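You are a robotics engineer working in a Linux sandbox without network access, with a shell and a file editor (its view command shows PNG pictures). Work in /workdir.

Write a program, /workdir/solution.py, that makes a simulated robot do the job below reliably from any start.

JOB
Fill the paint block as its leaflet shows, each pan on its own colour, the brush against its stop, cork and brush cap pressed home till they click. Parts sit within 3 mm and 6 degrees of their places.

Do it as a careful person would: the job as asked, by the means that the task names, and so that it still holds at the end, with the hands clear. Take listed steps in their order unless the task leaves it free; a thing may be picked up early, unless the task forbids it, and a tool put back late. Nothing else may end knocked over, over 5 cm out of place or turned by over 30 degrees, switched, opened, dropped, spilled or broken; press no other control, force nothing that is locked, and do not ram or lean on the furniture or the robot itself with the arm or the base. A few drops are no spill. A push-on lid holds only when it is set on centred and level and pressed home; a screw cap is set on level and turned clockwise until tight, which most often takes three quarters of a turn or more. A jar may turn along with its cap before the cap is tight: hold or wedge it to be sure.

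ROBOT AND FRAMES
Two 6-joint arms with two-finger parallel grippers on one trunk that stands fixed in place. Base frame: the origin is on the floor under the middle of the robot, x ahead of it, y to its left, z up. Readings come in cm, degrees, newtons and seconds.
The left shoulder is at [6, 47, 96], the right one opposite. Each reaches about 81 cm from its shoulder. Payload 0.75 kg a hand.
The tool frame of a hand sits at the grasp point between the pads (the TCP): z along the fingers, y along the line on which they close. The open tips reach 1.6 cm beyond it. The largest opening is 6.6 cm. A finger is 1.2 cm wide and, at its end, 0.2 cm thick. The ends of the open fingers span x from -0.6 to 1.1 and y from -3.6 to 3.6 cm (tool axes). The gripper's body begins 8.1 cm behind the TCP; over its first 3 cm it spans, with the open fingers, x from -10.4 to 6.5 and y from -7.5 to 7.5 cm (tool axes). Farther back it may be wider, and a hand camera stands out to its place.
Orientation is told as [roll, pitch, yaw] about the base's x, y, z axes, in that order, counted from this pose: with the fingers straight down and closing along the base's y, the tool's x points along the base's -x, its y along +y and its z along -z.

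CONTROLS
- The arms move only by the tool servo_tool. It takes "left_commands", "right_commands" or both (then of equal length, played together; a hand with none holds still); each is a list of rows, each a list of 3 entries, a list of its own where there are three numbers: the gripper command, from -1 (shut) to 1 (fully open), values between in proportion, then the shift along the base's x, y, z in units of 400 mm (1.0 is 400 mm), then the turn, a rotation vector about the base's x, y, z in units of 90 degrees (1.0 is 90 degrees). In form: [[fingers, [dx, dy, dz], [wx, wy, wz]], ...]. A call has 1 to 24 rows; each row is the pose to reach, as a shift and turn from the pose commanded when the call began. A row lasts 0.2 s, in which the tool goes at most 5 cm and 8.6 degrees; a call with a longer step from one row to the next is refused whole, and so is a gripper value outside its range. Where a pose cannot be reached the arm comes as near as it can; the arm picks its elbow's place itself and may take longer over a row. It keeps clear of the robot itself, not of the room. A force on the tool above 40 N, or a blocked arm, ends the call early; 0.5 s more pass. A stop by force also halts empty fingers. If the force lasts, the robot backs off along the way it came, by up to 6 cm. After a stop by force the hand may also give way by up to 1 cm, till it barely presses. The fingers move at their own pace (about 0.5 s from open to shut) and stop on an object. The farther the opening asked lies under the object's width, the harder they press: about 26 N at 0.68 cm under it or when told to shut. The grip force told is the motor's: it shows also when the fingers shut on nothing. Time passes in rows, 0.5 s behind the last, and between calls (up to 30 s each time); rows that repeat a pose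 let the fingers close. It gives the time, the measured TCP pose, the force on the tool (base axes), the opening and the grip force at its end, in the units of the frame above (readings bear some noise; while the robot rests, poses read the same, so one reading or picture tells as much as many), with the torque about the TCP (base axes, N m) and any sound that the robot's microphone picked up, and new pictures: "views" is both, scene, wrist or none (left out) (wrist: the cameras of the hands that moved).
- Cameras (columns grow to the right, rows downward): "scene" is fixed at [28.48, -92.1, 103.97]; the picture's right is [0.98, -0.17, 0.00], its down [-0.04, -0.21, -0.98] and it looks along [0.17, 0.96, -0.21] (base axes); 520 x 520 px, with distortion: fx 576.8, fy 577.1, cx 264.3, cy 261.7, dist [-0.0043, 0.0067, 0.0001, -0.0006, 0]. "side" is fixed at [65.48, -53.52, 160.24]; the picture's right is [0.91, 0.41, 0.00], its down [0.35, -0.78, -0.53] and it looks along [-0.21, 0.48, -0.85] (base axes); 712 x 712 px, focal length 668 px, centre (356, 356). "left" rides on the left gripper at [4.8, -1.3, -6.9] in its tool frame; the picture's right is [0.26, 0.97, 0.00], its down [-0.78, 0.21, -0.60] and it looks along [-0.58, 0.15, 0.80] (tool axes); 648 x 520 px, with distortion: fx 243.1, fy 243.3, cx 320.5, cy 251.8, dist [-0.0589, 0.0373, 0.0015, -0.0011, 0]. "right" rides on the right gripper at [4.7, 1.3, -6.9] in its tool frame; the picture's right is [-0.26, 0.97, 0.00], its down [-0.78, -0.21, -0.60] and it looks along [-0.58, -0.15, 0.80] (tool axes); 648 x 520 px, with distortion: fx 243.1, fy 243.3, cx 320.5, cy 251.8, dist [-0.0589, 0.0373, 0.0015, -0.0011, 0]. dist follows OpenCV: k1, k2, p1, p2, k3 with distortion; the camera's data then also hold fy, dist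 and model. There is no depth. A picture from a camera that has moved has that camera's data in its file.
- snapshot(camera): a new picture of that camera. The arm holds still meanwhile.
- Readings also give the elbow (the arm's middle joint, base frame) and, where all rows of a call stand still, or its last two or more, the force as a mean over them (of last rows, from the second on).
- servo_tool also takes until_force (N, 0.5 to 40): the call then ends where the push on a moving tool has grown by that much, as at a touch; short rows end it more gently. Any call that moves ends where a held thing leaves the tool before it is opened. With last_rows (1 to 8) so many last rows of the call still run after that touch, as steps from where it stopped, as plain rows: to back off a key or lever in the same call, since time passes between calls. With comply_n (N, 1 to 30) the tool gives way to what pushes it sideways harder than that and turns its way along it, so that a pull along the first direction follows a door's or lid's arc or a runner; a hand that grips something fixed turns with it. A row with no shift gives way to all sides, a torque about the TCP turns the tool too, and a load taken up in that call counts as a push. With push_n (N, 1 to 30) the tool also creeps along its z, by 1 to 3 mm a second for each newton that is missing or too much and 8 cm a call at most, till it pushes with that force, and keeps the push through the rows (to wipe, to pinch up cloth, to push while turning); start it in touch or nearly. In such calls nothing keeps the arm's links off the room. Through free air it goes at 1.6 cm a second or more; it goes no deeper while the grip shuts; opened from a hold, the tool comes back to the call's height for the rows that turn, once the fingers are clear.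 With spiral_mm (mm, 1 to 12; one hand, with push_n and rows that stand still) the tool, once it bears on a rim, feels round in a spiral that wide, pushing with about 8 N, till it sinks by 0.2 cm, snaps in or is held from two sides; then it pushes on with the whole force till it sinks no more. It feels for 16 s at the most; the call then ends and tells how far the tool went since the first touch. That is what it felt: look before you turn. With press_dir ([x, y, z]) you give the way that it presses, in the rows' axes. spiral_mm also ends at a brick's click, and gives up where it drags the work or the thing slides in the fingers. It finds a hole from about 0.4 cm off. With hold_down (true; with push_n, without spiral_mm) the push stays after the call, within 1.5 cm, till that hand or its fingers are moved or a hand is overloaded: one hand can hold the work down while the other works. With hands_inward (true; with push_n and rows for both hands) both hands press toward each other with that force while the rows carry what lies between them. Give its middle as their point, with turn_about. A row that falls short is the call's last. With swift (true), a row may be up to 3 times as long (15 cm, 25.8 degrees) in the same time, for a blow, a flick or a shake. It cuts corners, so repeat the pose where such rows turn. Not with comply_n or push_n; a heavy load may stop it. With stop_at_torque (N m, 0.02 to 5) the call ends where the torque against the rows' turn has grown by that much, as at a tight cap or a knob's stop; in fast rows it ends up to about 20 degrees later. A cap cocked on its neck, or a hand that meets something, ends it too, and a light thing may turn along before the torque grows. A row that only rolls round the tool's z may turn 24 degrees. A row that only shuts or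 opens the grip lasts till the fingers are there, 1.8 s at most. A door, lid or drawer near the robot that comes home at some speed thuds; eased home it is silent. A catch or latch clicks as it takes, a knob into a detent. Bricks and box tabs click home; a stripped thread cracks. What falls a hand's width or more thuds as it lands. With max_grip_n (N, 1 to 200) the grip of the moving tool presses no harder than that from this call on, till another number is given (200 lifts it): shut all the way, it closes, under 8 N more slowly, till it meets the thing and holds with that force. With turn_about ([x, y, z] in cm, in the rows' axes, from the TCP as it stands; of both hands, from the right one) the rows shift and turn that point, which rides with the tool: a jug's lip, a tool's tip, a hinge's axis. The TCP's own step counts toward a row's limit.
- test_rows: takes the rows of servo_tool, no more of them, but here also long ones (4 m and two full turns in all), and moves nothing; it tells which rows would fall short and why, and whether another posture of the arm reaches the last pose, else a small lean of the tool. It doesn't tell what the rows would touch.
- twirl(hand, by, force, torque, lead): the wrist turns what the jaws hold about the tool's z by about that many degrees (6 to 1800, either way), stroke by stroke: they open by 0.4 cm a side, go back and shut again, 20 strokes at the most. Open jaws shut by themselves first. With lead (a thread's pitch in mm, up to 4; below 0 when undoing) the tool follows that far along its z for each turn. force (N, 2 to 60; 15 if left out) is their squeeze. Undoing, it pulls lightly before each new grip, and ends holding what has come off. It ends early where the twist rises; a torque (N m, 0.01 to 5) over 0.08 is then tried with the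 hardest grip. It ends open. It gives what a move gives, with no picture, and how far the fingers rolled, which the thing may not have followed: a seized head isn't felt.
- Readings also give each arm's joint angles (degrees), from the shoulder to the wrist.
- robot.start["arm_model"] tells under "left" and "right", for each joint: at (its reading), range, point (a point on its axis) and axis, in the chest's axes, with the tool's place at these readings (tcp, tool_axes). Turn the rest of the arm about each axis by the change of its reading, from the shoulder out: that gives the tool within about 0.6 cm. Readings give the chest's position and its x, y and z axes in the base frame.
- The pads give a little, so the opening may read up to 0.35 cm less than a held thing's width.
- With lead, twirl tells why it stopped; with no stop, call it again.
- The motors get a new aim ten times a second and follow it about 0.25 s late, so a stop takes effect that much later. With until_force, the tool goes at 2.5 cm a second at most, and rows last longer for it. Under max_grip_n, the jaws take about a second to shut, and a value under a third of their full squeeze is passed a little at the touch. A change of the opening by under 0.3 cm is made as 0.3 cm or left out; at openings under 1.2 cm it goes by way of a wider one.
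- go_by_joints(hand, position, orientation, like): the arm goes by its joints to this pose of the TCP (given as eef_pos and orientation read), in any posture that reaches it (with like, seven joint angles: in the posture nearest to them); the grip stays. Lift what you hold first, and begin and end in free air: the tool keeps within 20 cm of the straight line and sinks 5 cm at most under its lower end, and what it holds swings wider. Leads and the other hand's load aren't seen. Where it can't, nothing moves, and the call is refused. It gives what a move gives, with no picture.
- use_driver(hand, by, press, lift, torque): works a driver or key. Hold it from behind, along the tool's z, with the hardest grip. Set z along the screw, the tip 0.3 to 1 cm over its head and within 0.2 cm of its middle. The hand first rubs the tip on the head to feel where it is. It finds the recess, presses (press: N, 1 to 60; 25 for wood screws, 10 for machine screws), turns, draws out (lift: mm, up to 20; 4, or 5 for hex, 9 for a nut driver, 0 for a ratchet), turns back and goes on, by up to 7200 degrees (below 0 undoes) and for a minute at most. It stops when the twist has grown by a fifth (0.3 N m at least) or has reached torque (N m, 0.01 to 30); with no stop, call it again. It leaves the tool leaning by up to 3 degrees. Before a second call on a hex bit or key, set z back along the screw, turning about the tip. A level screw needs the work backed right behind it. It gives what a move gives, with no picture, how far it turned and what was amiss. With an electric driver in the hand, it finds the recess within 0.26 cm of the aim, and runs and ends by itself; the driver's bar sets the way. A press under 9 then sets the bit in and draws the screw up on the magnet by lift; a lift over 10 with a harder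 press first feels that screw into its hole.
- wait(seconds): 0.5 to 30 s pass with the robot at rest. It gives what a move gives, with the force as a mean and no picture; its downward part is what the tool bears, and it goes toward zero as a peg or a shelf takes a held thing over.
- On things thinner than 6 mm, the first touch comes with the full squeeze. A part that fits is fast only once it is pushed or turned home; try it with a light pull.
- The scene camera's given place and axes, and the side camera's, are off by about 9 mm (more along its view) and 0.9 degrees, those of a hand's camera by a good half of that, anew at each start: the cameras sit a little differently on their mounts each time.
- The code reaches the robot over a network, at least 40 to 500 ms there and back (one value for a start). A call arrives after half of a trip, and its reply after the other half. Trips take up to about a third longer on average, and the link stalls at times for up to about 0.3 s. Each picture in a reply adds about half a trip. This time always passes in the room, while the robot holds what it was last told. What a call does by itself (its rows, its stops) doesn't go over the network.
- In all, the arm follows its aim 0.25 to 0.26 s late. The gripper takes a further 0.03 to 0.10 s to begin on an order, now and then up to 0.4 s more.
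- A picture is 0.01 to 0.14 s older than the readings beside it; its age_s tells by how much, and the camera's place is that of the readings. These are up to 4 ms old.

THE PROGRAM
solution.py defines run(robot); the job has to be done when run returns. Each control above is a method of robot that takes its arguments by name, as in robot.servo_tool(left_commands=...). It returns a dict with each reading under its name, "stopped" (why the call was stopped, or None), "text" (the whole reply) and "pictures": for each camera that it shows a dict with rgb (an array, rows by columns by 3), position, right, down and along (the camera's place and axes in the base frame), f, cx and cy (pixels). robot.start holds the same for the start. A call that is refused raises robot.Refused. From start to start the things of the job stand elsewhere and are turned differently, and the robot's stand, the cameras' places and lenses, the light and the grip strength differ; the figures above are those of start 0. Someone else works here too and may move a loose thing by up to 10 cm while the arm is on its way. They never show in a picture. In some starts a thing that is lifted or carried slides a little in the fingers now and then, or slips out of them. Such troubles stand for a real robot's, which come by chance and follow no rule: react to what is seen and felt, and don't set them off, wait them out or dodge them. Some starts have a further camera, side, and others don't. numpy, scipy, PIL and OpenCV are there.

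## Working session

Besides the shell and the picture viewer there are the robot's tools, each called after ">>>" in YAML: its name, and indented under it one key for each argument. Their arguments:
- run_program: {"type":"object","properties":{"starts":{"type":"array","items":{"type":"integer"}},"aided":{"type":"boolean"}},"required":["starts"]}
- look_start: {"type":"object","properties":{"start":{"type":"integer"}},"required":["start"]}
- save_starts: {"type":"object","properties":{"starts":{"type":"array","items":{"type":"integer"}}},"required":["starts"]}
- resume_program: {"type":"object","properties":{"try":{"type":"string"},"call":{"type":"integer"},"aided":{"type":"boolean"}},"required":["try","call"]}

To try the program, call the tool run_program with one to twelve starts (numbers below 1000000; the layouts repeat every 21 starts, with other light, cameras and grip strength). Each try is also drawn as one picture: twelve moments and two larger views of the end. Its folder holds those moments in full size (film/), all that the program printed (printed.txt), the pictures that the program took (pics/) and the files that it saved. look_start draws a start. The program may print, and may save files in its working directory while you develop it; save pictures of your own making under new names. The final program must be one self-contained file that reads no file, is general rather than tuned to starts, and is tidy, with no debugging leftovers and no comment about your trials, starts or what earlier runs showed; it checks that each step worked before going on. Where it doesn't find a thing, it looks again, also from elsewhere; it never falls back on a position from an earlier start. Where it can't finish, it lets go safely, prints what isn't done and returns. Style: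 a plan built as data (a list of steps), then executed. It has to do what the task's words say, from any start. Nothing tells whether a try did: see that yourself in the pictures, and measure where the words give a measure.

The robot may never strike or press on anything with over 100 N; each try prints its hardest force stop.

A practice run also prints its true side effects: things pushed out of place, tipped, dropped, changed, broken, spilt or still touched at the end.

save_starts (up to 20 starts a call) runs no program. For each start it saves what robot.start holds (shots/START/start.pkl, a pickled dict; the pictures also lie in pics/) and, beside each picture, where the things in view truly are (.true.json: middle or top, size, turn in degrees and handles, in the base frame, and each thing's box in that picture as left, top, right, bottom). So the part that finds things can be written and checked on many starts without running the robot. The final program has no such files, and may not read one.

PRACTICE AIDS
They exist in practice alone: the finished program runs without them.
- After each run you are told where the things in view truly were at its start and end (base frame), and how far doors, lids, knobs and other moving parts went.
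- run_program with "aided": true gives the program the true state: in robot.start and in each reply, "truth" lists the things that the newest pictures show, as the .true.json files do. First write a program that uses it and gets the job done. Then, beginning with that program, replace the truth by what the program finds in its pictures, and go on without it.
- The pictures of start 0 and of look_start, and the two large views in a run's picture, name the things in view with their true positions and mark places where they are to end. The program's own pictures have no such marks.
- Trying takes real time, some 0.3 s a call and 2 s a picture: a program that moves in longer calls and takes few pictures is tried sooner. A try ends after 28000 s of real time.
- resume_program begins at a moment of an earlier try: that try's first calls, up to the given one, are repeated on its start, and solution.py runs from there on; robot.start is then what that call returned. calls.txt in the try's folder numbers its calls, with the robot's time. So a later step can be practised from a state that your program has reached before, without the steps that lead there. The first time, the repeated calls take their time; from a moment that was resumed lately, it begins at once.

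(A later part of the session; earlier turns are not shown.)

>>> run_program:
  starts: [130,131,132,133,134,135,136,137,138,139,140,141]

```text
start 130: the program ran to its end; ended at 575 s after 227 calls; force stops 0; side effects: none; picture: runs/037_start130/film.png
truly, at the start (base frame, cm): paint block middle [58.5, 3.7, 75.3], turned -87.0 degrees; yellow paint pan middle [63.5, 23.6, 74.8], turned 157.0 degrees; orange paint pan middle [62.1, 31.2, 74.8], turned -144.0 degrees; red paint pan middle [43.9, 15.6, 74.8], turned -120.0 degrees; pink paint pan middle [63.4, 18.0, 74.8], turned -171.0 degrees; purple paint pan middle [46.9, 21.5, 74.8], turned -95.0 degrees; blue paint pan middle [57.8, 24.5, 74.8], turned -110.0 degrees; green paint pan middle [52.1, 20.0, 74.8], turned -77.0 degrees; brown paint pan middle [44.7, 34.6, 74.8], turned -112.0 degrees; black paint pan middle [44.9, 26.9, 74.8], turned -88.0 degrees; teal water pot middle [59.5, -13.2, 76.1], turned -162.0 degrees; white mixing dish middle [43.0, 0.8, 74.9], turned 124.0 degrees; pocket brush middle [49.3, -14.7, 75.2], turned 25.0 degrees; cork stopper middle [63.8, -23.6, 75.1], turned -171.0 degrees; brass brush cap middle [40.6, -27.3, 74.6], turned 156.0 degrees; brush rest middle [48.7, -13.3, 74.6], turned -65.0 degrees
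truly, at the end (base frame, cm): paint block middle [46.1, 4.8, 75.3], turned -87.0 degrees; yellow paint pan middle [51.3, 12.2, 75.7], turned 140.0 degrees; orange paint pan middle [51.6, 7.8, 75.7], turned -171.0 degrees; red paint pan middle [51.7, 3.4, 75.7], turned -125.0 degrees; pink paint pan middle [46.9, 12.1, 75.7], turned 174.0 degrees; purple paint pan middle [47.1, 7.6, 75.7], turned -108.0 degrees; blue paint pan middle [47.3, 3.3, 75.7], turned -135.0 degrees; green paint pan middle [42.5, 11.8, 75.7], turned -92.0 degrees; brown paint pan middle [42.7, 7.5, 75.7], turned -143.0 degrees; black paint pan middle [42.9, 3.1, 75.7], turned -105.0 degrees; teal water pot middle [51.4, -1.6, 77.0], turned -150.0 degrees; white mixing dish middle [44.8, -1.9, 75.8], turned 109.0 degrees; pocket brush middle [39.3, 4.8, 76.2], turned 3.0 degrees; cork stopper middle [51.4, -1.6, 79.3], turned -148.0 degrees; brass brush cap middle [39.5, 0.0, 76.2], turned -177.0 degrees; iris leaf quill middle [28.2, 54.3, 75.2], turned 0.0 degrees
the paint block is filled

start 131: the program ran to its end; ended at 637 s after 241 calls; force stops 0; side effects: none; picture: runs/037_start131/film.png
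truly, at the start (base frame, cm): paint block middle [59.5, -2.5, 75.3], turned -89.0 degrees; yellow paint pan middle [59.3, 22.0, 74.8], turned -91.0 degrees; orange paint pan middle [72.3, 27.2, 74.8], turned -58.0 degrees; red paint pan middle [41.8, -1.6, 74.8], turned -8.0 degrees; pink paint pan middle [61.0, 13.3, 74.8], turned -91.0 degrees; purple paint pan middle [40.5, 23.2, 74.8], turned 104.0 degrees; blue paint pan middle [53.2, 19.8, 74.8], turned -150.0 degrees; green paint pan middle [53.6, 11.5, 74.8], turned -94.0 degrees; brown paint pan middle [43.1, 8.4, 74.8], turned -126.0 degrees; black paint pan middle [49.1, 29.0, 74.8], turned 35.0 degrees; teal water pot middle [41.5, -9.4, 76.1], turned -144.0 degrees; white mixing dish middle [54.6, -39.8, 74.9], turned -52.0 degrees; pocket brush middle [56.4, -27.8, 75.2], turned -2.0 degrees; cork stopper middle [71.5, -29.3, 75.1], turned -162.0 degrees; brass brush cap middle [44.5, -32.2, 74.6], turned -47.0 degrees
truly, at the end (base frame, cm): paint block middle [45.7, -1.3, 75.3], turned -89.0 degrees; yellow paint pan middle [51.2, 6.0, 75.7], turned -109.0 degrees; orange paint pan middle [51.3, 1.6, 75.7], turned -88.0 degrees; red paint pan middle [51.3, -2.8, 75.7], turned -16.0 degrees; pink paint pan middle [46.8, 5.9, 75.7], turned -106.0 degrees; purple paint pan middle [46.8, 1.5, 75.7], turned 91.0 degrees; blue paint pan middle [47.0, -2.9, 75.7], turned -170.0 degrees; green paint pan middle [42.4, 5.8, 75.7], turned -66.0 degrees; brown paint pan middle [42.5, 1.5, 75.7], turned -133.0 degrees; black paint pan middle [42.6, -3.0, 75.7], turned 4.0 degrees; teal water pot middle [50.8, -7.9, 77.0], turned -151.0 degrees; white mixing dish middle [44.3, -8.0, 75.8], turned 6.0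 degrees; pocket brush middle [39.0, -1.1, 76.2], turned 1.0 degrees; cork stopper middle [50.8, -7.9, 79.3], turned -130.0 degrees; brass brush cap middle [39.1, -6.0, 76.2], turned -179.0 degrees; flax quill middle [32.2, 49.4, 75.2], turned 180.0 degrees
the paint block is filled

start 132: the program ran to its end; ended at 657 s after 235 calls; force stops 0; side effects: none; picture: runs/037_start132/film.png
truly, at the start (base frame, cm): paint block middle [57.5, -6.7, 75.3], turned -92.0 degrees; yellow paint pan middle [50.8, 16.2, 74.8], turned -64.0 degrees; orange paint pan middle [58.7, 23.4, 74.8], turned -120.0 degrees; red paint pan middle [45.3, 15.7, 74.8], turned -175.0 degrees; pink paint pan middle [60.4, 7.5, 74.8], turned -96.0 degrees; purple paint pan middle [45.7, 25.4, 74.8], turned -51.0 degrees; blue paint pan middle [63.7, 17.2, 74.8], turned -69.0 degrees; green paint pan middle [42.7, 5.8, 74.8], turned -99.0 degrees; brown paint pan middle [37.7, 16.4, 74.8], turned -75.0 degrees; black paint pan middle [53.0, 24.6, 74.8], turned -21.0 degrees; teal water pot middle [66.2, -36.7, 76.1], turned -1.0 degrees; white mixing dish middle [40.7, -10.6, 74.9], turned 5.0 degrees; pocket brush middle [41.0, -23.2, 75.2], turned 9.0 degrees; cork stopper middle [53.8, -24.4, 75.1], turned 29.0 degrees; brass brush cap middle [46.1, -33.2, 74.6], turned -140.0 degrees; brush rest middle [40.9, -21.7, 74.6], turned -81.0 degrees
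truly, at the end (base frame, cm): paint block middle [46.3, 1.2, 75.3], turned -94.0 degrees; yellow paint pan middle [52.3, 8.0, 75.7], turned -69.0 degrees; orange paint pan middle [52.0, 3.7, 75.7], turned -140.0 degrees; red paint pan middle [51.7, -0.7, 75.7], turned -164.0 degrees; pink paint pan middle [47.9, 8.4, 75.7], turned -103.0 degrees; purple paint pan middle [47.7, 3.9, 75.7], turned -69.0 degrees; blue paint pan middle [47.3, -0.5, 75.7], turned -91.0 degrees; green paint pan middle [43.6, 8.6, 75.7], turned -96.0 degrees; brown paint pan middle [43.3, 4.2, 75.7], turned -79.0 degrees; black paint pan middle [43.0, -0.2, 75.7], turned -47.0 degrees; teal water pot middle [50.8, -5.7, 77.0], turned 33.0 degrees; white mixing dish middle [44.3, -5.3, 75.8], turned 15.0 degrees; pocket brush middle [39.7, 1.9, 76.2], turned -4.0 degrees; cork stopper middle [50.8, -5.7, 79.3], turned 46.0 degrees; brass brush cap middle [39.3, -2.9, 76.2], turned -4.0 degrees; flax quill middle [32.2, 44.3, 75.2], turned 180.0 degrees
the paint block is filled

start 133: the program ran to its end; ended at 641 s after 258 calls; force stops 0; side effects: none; picture: runs/037_start133/film.png
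truly, at the start (base frame, cm): paint block middle [58.7, -8.3, 75.3], turned -88.0 degrees; yellow paint pan middle [54.1, 14.6, 74.8], turned 52.0 degrees; orange paint pan middle [64.6, 18.4, 74.8], turned -153.0 degrees; red paint pan middle [38.7, 7.5, 74.8], turned -99.0 degrees; pink paint pan middle [58.3, 7.7, 74.8], turned -97.0 degrees; purple paint pan middle [42.4, 25.3, 74.8], turned -36.0 degrees; blue paint pan middle [65.3, 12.3, 74.8], turned -145.0 degrees; green paint pan middle [49.3, 5.8, 74.8], turned 170.0 degrees; brown paint pan middle [41.3, 15.2, 74.8], turned 133.0 degrees; black paint pan middle [46.7, 17.2, 74.8], turned -108.0 degrees; teal water pot middle [45.3, -16.0, 76.1], turned -71.0 degrees; white mixing dish middle [42.2, -4.2, 74.9], turned 63.0 degrees; pocket brush middle [41.1, -26.3, 75.2], turned 16.0 degrees; cork stopper middle [53.8, -42.1, 75.1], turned 69.0 degrees; brass brush cap middle [52.4, -29.2, 74.6], turned -10.0 degrees; brush rest middle [40.7, -24.9, 74.6], turned -74.0 degrees
truly, at the end (base frame, cm): paint block middle [46.3, 1.2, 75.3], turned -90.0 degrees; yellow paint pan middle [52.0, 8.5, 75.7], turned 76.0 degrees; orange paint pan middle [52.0, 4.1, 75.7], turned -170.0 degrees; red paint pan middle [51.9, -0.4, 75.7], turned -64.0 degrees; pink paint pan middle [47.6, 8.4, 75.7], turned -104.0 degrees; purple paint pan middle [47.6, 4.0, 75.7], turned -31.0 degrees; blue paint pan middle [47.6, -0.4, 75.7], turned -165.0 degrees; green paint pan middle [43.2, 8.4, 75.7], turned 177.0 degrees; brown paint pan middle [43.2, 4.0, 75.7], turned 125.0 degrees; black paint pan middle [43.2, -0.4, 75.7], turned -125.0 degrees; teal water pot middle [51.3, -5.4, 77.0], turned -67.0 degrees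; white mixing dish middle [44.8, -5.3, 75.8], turned 82.0 degrees; pocket brush middle [39.7, 1.6, 76.2], turned -180.0 degrees; cork stopper middle [51.3, -5.4, 79.3], turned 105.0 degrees; brass brush cap middle [39.7, -3.3, 76.2], turned 0.0 degrees; brush rest middle [40.5, -25.0, 74.6], turned -74.0 degrees
the paint block is filled

start 134: the program ran to its end; ended at 662 s after 259 calls; force stops 0; side effects: none; picture: runs/037_start134/film.png
truly, at the start (base frame, cm): paint block middle [58.5, -10.2, 75.3], turned -84.0 degrees; yellow paint pan middle [48.1, 16.0, 74.8], turned -96.0 degrees; orange paint pan middle [65.9, 22.9, 74.8], turned 114.0 degrees; red paint pan middle [41.2, 6.1, 74.8], turned -13.0 degrees; pink paint pan middle [64.6, 5.5, 74.8], turned -111.0 degrees; purple paint pan middle [42.5, 24.6, 74.8], turned -145.0 degrees; blue paint pan middle [62.7, 16.0, 74.8], turned -95.0 degrees; green paint pan middle [54.9, 7.1, 74.8], turned 83.0 degrees; brown paint pan middle [40.6, 16.4, 74.8], turned -75.0 degrees; black paint pan middle [57.6, 22.4, 74.8], turned -109.0 degrees; teal water pot middle [57.6, -32.7, 76.1], turned -96.0 degrees; white mixing dish middle [41.5, -1.3, 74.9], turned 10.0 degrees; pocket brush middle [45.1, -16.2, 75.2], turned 6.0 degrees; cork stopper middle [64.8, -39.9, 75.1], turned -114.0 degrees; brass brush cap middle [44.5, -30.6, 74.6], turned 0.0 degrees; brush rest middle [45.0, -14.7, 74.6], turned -84.0 degrees
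truly, at the end (base frame, cm): paint block middle [45.5, 2.9, 75.3], turned -85.0 degrees; yellow paint pan middle [50.4, 10.6, 75.7], turned -100.0 degrees; orange paint pan middle [50.7, 6.2, 75.7], turned 93.0 degrees; red paint pan middle [51.1, 1.9, 75.7], turned -10.0 degrees; pink paint pan middle [46.0, 10.2, 75.7], turned -109.0 degrees; purple paint pan middle [46.4, 5.9, 75.7], turned -159.0 degrees; blue paint pan middle [46.8, 1.5, 75.7], turned -112.0 degrees; green paint pan middle [41.6, 9.9, 75.7], turned 84.0 degrees; brown paint pan middle [42.0, 5.5, 75.7], turned -73.0 degrees; black paint pan middle [42.4, 1.1, 75.7], turned -136.0 degrees; teal water pot middle [51.0, -3.2, 77.0], turned -68.0 degrees; white mixing dish middle [44.4, -3.8, 75.8], turned 15.0 degrees; pocket brush middle [38.8, 2.6, 76.2], turned 5.0 degrees; cork stopper middle [51.0, -3.2, 79.3], turned -78.0 degrees; brass brush cap middle [39.2, -2.2, 76.2], turned 5.0 degrees; iris leaf quill middle [28.2, 44.3, 75.2], turned 0.0 degrees
the paint block is filled

start 135: the program ran to its end; ended at 583 s after 230 calls; force stops 0; side effects: none; picture: runs/037_start135/film.png
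truly, at the start (base frame, cm): paint block middle [55.3, -6.7, 75.3], turned -84.0 degrees; yellow paint pan middle [45.7, 15.7, 74.8], turned -101.0 degrees; orange paint pan middle [63.1, 20.5, 74.8], turned -41.0 degrees; red paint pan middle [39.5, 7.5, 74.8], turned -23.0 degrees; pink paint pan middle [57.4, 9.5, 74.8], turned 32.0 degrees; purple paint pan middle [39.7, 24.7, 74.8], turned -23.0 degrees; blue paint pan middle [54.3, 17.2, 74.8], turned -139.0 degrees; green paint pan middle [51.4, 10.7, 74.8], turned -115.0 degrees; brown paint pan middle [44.8, 10.4, 74.8], turned 117.0 degrees; black paint pan middle [46.1, 25.8, 74.8], turned -114.0 degrees; teal water pot middle [46.3, -37.0, 76.1], turned 27.0 degrees; white mixing dish middle [40.9, -15.0, 74.9], turned -83.0 degrees; pocket brush middle [42.3, -25.2, 75.2], turned -28.0 degrees; cork stopper middle [57.4, -27.6, 75.1], turned 106.0 degrees; brass brush cap middle [63.7, -25.9, 74.6], turned -136.0 degrees; brush rest middle [43.1, -24.0, 74.6], turned -118.0 degrees
truly, at the end (base frame, cm): paint block middle [45.9, -4.7, 75.3], turned -85.0 degrees; yellow paint pan middle [50.8, 2.9, 75.7], turned -107.0 degrees; orange paint pan middle [51.1, -1.4, 75.7], turned -62.0 degrees; red paint pan middle [51.5, -5.8, 75.7], turned -39.0 degrees; pink paint pan middle [46.4, 2.6, 75.7], turned 21.0 degrees; purple paint pan middle [46.8, -1.9, 75.7], turned -22.0 degrees; blue paint pan middle [47.3, -6.3, 75.7], turned -151.0 degrees; green paint pan middle [42.0, 2.1, 75.7], turned -108.0 degrees; brown paint pan middle [42.5, -2.3, 75.7], turned 107.0 degrees; black paint pan middle [42.9, -6.6, 75.7], turned -92.0 degrees; teal water pot middle [51.4, -10.9, 77.0], turned 51.0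 degrees; white mixing dish middle [44.8, -11.5, 75.8], turned -65.0 degrees; pocket brush middle [39.2, -5.1, 76.2], turned 4.0 degrees; cork stopper middle [51.4, -10.9, 79.3], turned 154.0 degrees; brass brush cap middle [39.6, -9.9, 76.2], turned -176.0 degrees; iris leaf quill middle [28.2, 44.4, 75.2], turned 0.0 degrees
the paint block is filled

start 136: the program ran to its end; ended at 969 s after 362 calls; force stops 0; side effects: none; picture: runs/037_start136/film.png
truly, at the start (base frame, cm): paint block middle [56.2, -17.0, 75.3], turned -90.0 degrees; yellow paint pan middle [49.1, 1.8, 74.8], turned -93.0 degrees; orange paint pan middle [62.2, 8.2, 74.8], turned -170.0 degrees; red paint pan middle [41.8, -16.4, 74.8], turned -170.0 degrees; pink paint pan middle [62.4, -1.4, 74.8], turned -123.0 degrees; purple paint pan middle [47.8, 15.6, 74.8], turned -140.0 degrees; blue paint pan middle [55.2, 1.7, 74.8], turned -166.0 degrees; green paint pan middle [42.7, -6.2, 74.8], turned 37.0 degrees; brown paint pan middle [44.1, 9.0, 74.8], turned -115.0 degrees; black paint pan middle [56.3, 12.9, 74.8], turned -102.0 degrees; teal water pot middle [52.8, -34.1, 76.1], turned 2.0 degrees; white mixing dish middle [54.3, -42.0, 74.9], turned -128.0 degrees; pocket brush middle [42.3, -26.1, 75.2], turned 17.0 degrees; cork stopper middle [62.8, -31.9, 75.1], turned -25.0 degrees; brass brush cap middle [51.9, -52.2, 74.6], turned 158.0 degrees; brush rest middle [41.9, -24.6, 74.6], turned -73.0 degrees
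truly, at the end (base frame, cm): paint block middle [45.8, -1.8, 75.3], turned -92.0 degrees; yellow paint pan middle [51.6, 5.2, 75.7], turned -83.0 degrees; orange paint pan middle [51.5, 0.8, 75.7], turned 176.0 degrees; red paint pan middle [51.3, -3.7, 75.7], turned -169.0 degrees; pink paint pan middle [47.3, 5.3, 75.7], turned -119.0 degrees; purple paint pan middle [47.1, 0.9, 75.7], turned -155.0 degrees; blue paint pan middle [46.9, -3.5, 75.7], turned -172.0 degrees; green paint pan middle [42.9, 5.5, 75.7], turned 62.0 degrees; brown paint pan middle [42.8, 1.1, 75.7], turned -123.0 degrees; black paint pan middle [42.6, -3.3, 75.7], turned -123.0 degrees; teal water pot middle [50.5, -8.7, 77.0], turned 25.0 degrees; white mixing dish middle [44.0, -8.4, 75.8], turned -93.0 degrees; pocket brush middle [39.1, -1.2, 76.2], turned -2.0 degrees; cork stopper middle [50.5, -8.7, 79.3], turned 5.0 degrees; brass brush cap middle [38.9, -6.0, 76.2], turned -2.0 degrees; iris leaf quill middle [28.2, 34.4, 75.2], turned 0.0 degrees
seat the pot: the pot sits badly in the fingers
press the cap home: the cap doesn't lie between its pegs
check the filled block: the yellow has come out of its place
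seat the yellow pan: the yellow doesn't sit in its well
check the filled block: the yellow has come out of its place
the paint block is filled

start 137: the program ran to its end; ended at 594 s after 229 calls; force stops 0; side effects: none; picture: runs/037_start137/film.png
truly, at the start (base frame, cm): paint block middle [51.1, -7.2, 75.3], turned 21.0 degrees; yellow paint pan middle [53.6, 16.4, 74.8], turned -119.0 degrees; orange paint pan middle [58.2, 26.7, 74.8], turned -150.0 degrees; red paint pan middle [39.5, 12.3, 74.8], turned 46.0 degrees; pink paint pan middle [59.9, 7.6, 74.8], turned 107.0 degrees; purple paint pan middle [40.2, 26.3, 74.8], turned 133.0 degrees; blue paint pan middle [65.0, 12.4, 74.8], turned 109.0 degrees; green paint pan middle [54.0, 10.1, 74.8], turned -67.0 degrees; brown paint pan middle [48.6, 9.8, 74.8], turned -80.0 degrees; black paint pan middle [41.2, 20.5, 74.8], turned 64.0 degrees; teal water pot middle [61.2, -24.3, 76.1], turned -149.0 degrees; white mixing dish middle [60.4, -40.5, 74.9], turned 69.0 degrees; pocket brush middle [44.4, -26.7, 75.2], turned 20.0 degrees; cork stopper middle [41.8, -43.1, 75.1], turned 150.0 degrees; brass brush cap middle [52.1, -34.3, 74.6], turned -51.0 degrees; brush rest middle [43.9, -25.2, 74.6], turned -70.0 degrees
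truly, at the end (base frame, cm): paint block middle [45.6, -4.3, 75.3], turned -79.0 degrees; yellow paint pan middle [49.8, 3.8, 75.7], turned -130.0 degrees; orange paint pan middle [50.5, -0.4, 75.7], turned -105.0 degrees; red paint pan middle [51.4, -4.7, 75.7], turned 29.0 degrees; pink paint pan middle [45.4, 3.0, 75.7], turned 95.0 degrees; purple paint pan middle [46.3, -1.3, 75.7], turned 164.0 degrees; blue paint pan middle [47.1, -5.6, 75.7], turned 87.0 degrees; green paint pan middle [41.1, 2.2, 75.7], turned -62.0 degrees; brown paint pan middle [42.0, -2.1, 75.7], turned -83.0 degrees; black paint pan middle [42.8, -6.5, 75.7], turned 75.0 degrees; teal water pot middle [51.7, -9.8, 77.0], turned -141.0 degrees; white mixing dish middle [45.3, -11.0, 75.8], turned 155.0 degrees; pocket brush middle [38.9, -5.2, 76.2], turned 11.0 degrees; cork stopper middle [51.7, -9.8, 79.3], turned -176.0 degrees; brass brush cap middle [39.8, -10.0, 76.2], turned -169.0 degrees; flax quill middle [32.2, 44.3, 75.2], turned 180.0 degrees
the paint block is filled

start 138: the program ran to its end; ended at 572 s after 228 calls; force stops 0; side effects: none; picture: runs/037_start138/film.png
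truly, at the start (base frame, cm): paint block middle [56.7, 0.1, 75.3], turned -90.0 degrees; yellow paint pan middle [50.6, 25.8, 74.8], turned -169.0 degrees; orange paint pan middle [57.3, 33.7, 74.8], turned -60.0 degrees; red paint pan middle [41.8, 8.6, 74.8], turned -165.0 degrees; pink paint pan middle [56.2, 17.5, 74.8], turned 133.0 degrees; purple paint pan middle [40.0, 30.4, 74.8], turned 152.0 degrees; blue paint pan middle [60.9, 23.0, 74.8], turned 152.0 degrees; green paint pan middle [47.6, 15.4, 74.8], turned 125.0 degrees; brown paint pan middle [42.7, 21.0, 74.8], turned -148.0 degrees; black paint pan middle [47.0, 32.3, 74.8], turned 158.0 degrees; teal water pot middle [48.1, -32.3, 76.1], turned -158.0 degrees; white mixing dish middle [39.0, -4.0, 74.9], turned 52.0 degrees; pocket brush middle [41.4, -19.8, 75.2], turned -21.0 degrees; cork stopper middle [59.9, -17.7, 75.1], turned 147.0 degrees; brass brush cap middle [50.4, -23.9, 74.6], turned -159.0 degrees; brush rest middle [42.0, -18.4, 74.6], turned -111.0 degrees
truly, at the end (base frame, cm): paint block middle [45.8, 2.3, 75.3], turned -89.0 degrees; yellow paint pan middle [51.3, 9.6, 75.7], turned 177.0 degrees; orange paint pan middle [51.5, 5.2, 75.7], turned -88.0 degrees; red paint pan middle [51.4, 0.8, 75.7], turned 176.0 degrees; pink paint pan middle [46.9, 9.5, 75.7], turned 120.0 degrees; purple paint pan middle [47.0, 5.1, 75.7], turned 132.0 degrees; blue paint pan middle [47.0, 0.7, 75.7], turned 126.0 degrees; green paint pan middle [42.5, 9.5, 75.7], turned 137.0 degrees; brown paint pan middle [42.6, 5.1, 75.7], turned -161.0 degrees; black paint pan middle [42.6, 0.7, 75.7], turned 126.0 degrees; teal water pot middle [50.9, -4.3, 77.0], turned -133.0 degrees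; white mixing dish middle [44.3, -4.3, 75.8], turned 58.0 degrees; pocket brush middle [39.2, 2.5, 76.2], turned -180.0 degrees; cork stopper middle [50.9, -4.3, 79.3], turned 163.0 degrees; brass brush cap middle [39.2, -2.3, 76.2], turned 0.0 degrees; raw ink stick middle [44.7, -49.5, 74.6], turned -95.0 degrees
the paint block is filled

start 139: the program ran to its end; ended at 642 s after 240 calls; force stops 0; side effects: none; picture: runs/037_start139/film.png
truly, at the start (base frame, cm): paint block middle [56.7, -9.1, 75.3], turned -85.0 degrees; yellow paint pan middle [56.7, 19.9, 74.8], turned -18.0 degrees; orange paint pan middle [64.0, 25.3, 74.8], turned 149.0 degrees; red paint pan middle [44.2, 10.6, 74.8], turned -19.0 degrees; pink paint pan middle [64.4, 12.4, 74.8], turned 113.0 degrees; purple paint pan middle [43.6, 21.2, 74.8], turned 70.0 degrees; blue paint pan middle [44.0, 4.0, 74.8], turned -153.0 degrees; green paint pan middle [52.3, 12.5, 74.8], turned -60.0 degrees; brown paint pan middle [49.5, 7.1, 74.8], turned 88.0 degrees; black paint pan middle [50.4, 21.5, 74.8], turned -114.0 degrees; teal water pot middle [41.2, -14.9, 76.1], turned -54.0 degrees; white mixing dish middle [60.4, -27.6, 74.9], turned -2.0 degrees; pocket brush middle [42.8, -30.1, 75.2], turned 20.0 degrees; cork stopper middle [73.6, -33.4, 75.1], turned -50.0 degrees; brass brush cap middle [53.5, -24.8, 74.6], turned -15.0 degrees; brush rest middle [42.4, -28.7, 74.6], turned -70.0 degrees
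truly, at the end (base frame, cm): paint block middle [45.8, -2.4, 75.3], turned -85.0 degrees; yellow paint pan middle [50.8, 5.2, 75.7], turned -33.0 degrees; orange paint pan middle [51.2, 0.9, 75.7], turned 94.0 degrees; red paint pan middle [51.5, -3.6, 75.7], turned -42.0 degrees; pink paint pan middle [46.4, 4.8, 75.7], turned 97.0 degrees; purple paint pan middle [46.8, 0.5, 75.7], turned 55.0 degrees; blue paint pan middle [47.2, -4.0, 75.7], turned -135.0 degrees; green paint pan middle [42.1, 4.4, 75.7], turned -63.0 degrees; brown paint pan middle [42.4, 0.1, 75.7], turned 88.0 degrees; black paint pan middle [42.8, -4.3, 75.7], turned -138.0 degrees; teal water pot middle [51.4, -8.6, 77.0], turned -58.0 degrees; white mixing dish middle [44.8, -9.2, 75.8], turned 52.0 degrees; pocket brush middle [39.2, -2.8, 76.2], turned -175.0 degrees; cork stopper middle [51.4, -8.6, 79.3], turned -52.0 degrees; brass brush cap middle [39.5, -7.6, 76.2], turned -175.0 degrees; flax quill middle [32.2, 44.3, 75.2], turned 180.0 degrees
the paint block is filled

start 140: the program ran to its end; ended at 617 s after 243 calls; force stops 0; side effects: none; picture: runs/037_start140/film.png
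truly, at the start (base frame, cm): paint block middle [55.7, -4.3, 75.3], turned 177.0 degrees; yellow paint pan middle [54.4, 23.8, 74.8], turned 176.0 degrees; orange paint pan middle [66.9, 29.9, 74.8], turned 163.0 degrees; red paint pan middle [42.8, 9.3, 74.8], turned -153.0 degrees; pink paint pan middle [65.9, 13.4, 74.8], turned -66.0 degrees; purple paint pan middle [43.2, 25.2, 74.8], turned -35.0 degrees; blue paint pan middle [57.1, 18.4, 74.8], turned 159.0 degrees; green paint pan middle [48.9, 10.4, 74.8], turned 164.0 degrees; brown paint pan middle [44.7, 17.8, 74.8], turned -77.0 degrees; black paint pan middle [63.0, 21.0, 74.8], turned 44.0 degrees; teal water pot middle [56.2, -36.4, 76.1], turned 64.0 degrees; white mixing dish middle [37.9, -10.8, 74.9], turned 44.0 degrees; pocket brush middle [56.7, -23.0, 75.2], turned -35.0 degrees; cork stopper middle [40.3, -2.7, 75.1], turned -35.0 degrees; brass brush cap middle [40.9, -21.0, 74.6], turned -171.0 degrees; pine needle quill middle [35.8, 49.3, 75.2], turned 0.0 degrees
truly, at the end (base frame, cm): paint block middle [45.9, 1.6, 75.3], turned -103.0 degrees; yellow paint pan middle [52.9, 7.3, 75.7], turned 160.0 degrees; orange paint pan middle [52.0, 3.1, 75.7], turned 133.0 degrees; red paint pan middle [50.9, -1.2, 75.7], turned -145.0 degrees; pink paint pan middle [48.7, 8.4, 75.7], turned -79.0 degrees; purple paint pan middle [47.7, 4.1, 75.7], turned -62.0 degrees; blue paint pan middle [46.7, -0.2, 75.7], turned 138.0 degrees; green paint pan middle [44.4, 9.4, 75.7], turned 160.0 degrees; brown paint pan middle [43.4, 5.1, 75.7], turned -90.0 degrees; black paint pan middle [42.3, 0.9, 75.7], turned 16.0 degrees; teal water pot middle [49.2, -5.9, 77.0], turned 85.0 degrees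; white mixing dish middle [42.7, -4.4, 75.8], turned 54.0 degrees; pocket brush middle [39.4, 3.5, 76.2], turned -14.0 degrees; cork stopper middle [49.2, -5.9, 79.3], turned -44.0 degrees; brass brush cap middle [38.2, -1.2, 76.2], turned 166.0 degrees; flax quill middle [32.2, 49.3, 75.2], turned 180.0 degrees
the paint block is filled

start 141: the program ran to its end; ended at 692 s after 263 calls; force stops 0; side effects: none; picture: runs/037_start141/film.png
truly, at the start (base frame, cm): paint block middle [58.3, -8.7, 75.3], turned -95.0 degrees; yellow paint pan middle [44.9, 3.0, 74.8], turned -64.0 degrees; orange paint pan middle [50.6, 15.7, 74.8], turned 92.0 degrees; red paint pan middle [44.2, 19.0, 74.8], turned 67.0 degrees; pink paint pan middle [64.9, 6.1, 74.8], turned -125.0 degrees; purple paint pan middle [39.3, 12.7, 74.8], turned -171.0 degrees; blue paint pan middle [57.9, 7.3, 74.8], turned -73.0 degrees; green paint pan middle [51.0, 6.7, 74.8], turned -81.0 degrees; brown paint pan middle [55.7, 19.4, 74.8], turned -86.0 degrees; black paint pan middle [61.2, 24.4, 74.8], turned -28.0 degrees; teal water pot middle [59.4, -32.6, 76.1], turned -70.0 degrees; white mixing dish middle [44.4, -3.9, 74.9], turned -54.0 degrees; pocket brush middle [40.1, -24.3, 75.2], turned 11.0 degrees; cork stopper middle [53.1, -24.0, 75.1], turned 105.0 degrees; brass brush cap middle [46.3, -33.2, 74.6], turned -166.0 degrees; brush rest middle [39.9, -22.8, 74.6], turned -79.0 degrees
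truly, at the end (base frame, cm): paint block middle [46.4, 1.3, 75.3], turned -97.0 degrees; yellow paint pan middle [52.8, 7.8, 75.7], turned -55.0 degrees; orange paint pan middle [52.3, 3.4, 75.7], turned 83.0 degrees; red paint pan middle [51.7, -0.9, 75.7], turned 76.0 degrees; pink paint pan middle [48.5, 8.3, 75.7], turned -111.0 degrees; purple paint pan middle [48.0, 3.9, 75.7], turned -170.0 degrees; blue paint pan middle [47.4, -0.5, 75.7], turned -104.0 degrees; green paint pan middle [44.2, 8.9, 75.7], turned -85.0 degrees; brown paint pan middle [43.6, 4.5, 75.7], turned -106.0 degrees; black paint pan middle [43.1, 0.1, 75.7], turned -57.0 degrees; teal water pot middle [50.6, -5.9, 77.0], turned -42.0 degrees; white mixing dish middle [44.0, -5.0, 75.8], turned -55.0 degrees; pocket brush middle [39.8, 2.5, 76.2], turned -8.0 degrees; cork stopper middle [50.6, -5.9, 79.3], turned 122.0 degrees; brass brush cap middle [39.1, -2.3, 76.2], turned 172.0 degrees; flax quill middle [32.2, 44.3, 75.2], turned 180.0 degrees
the paint block is filled
```

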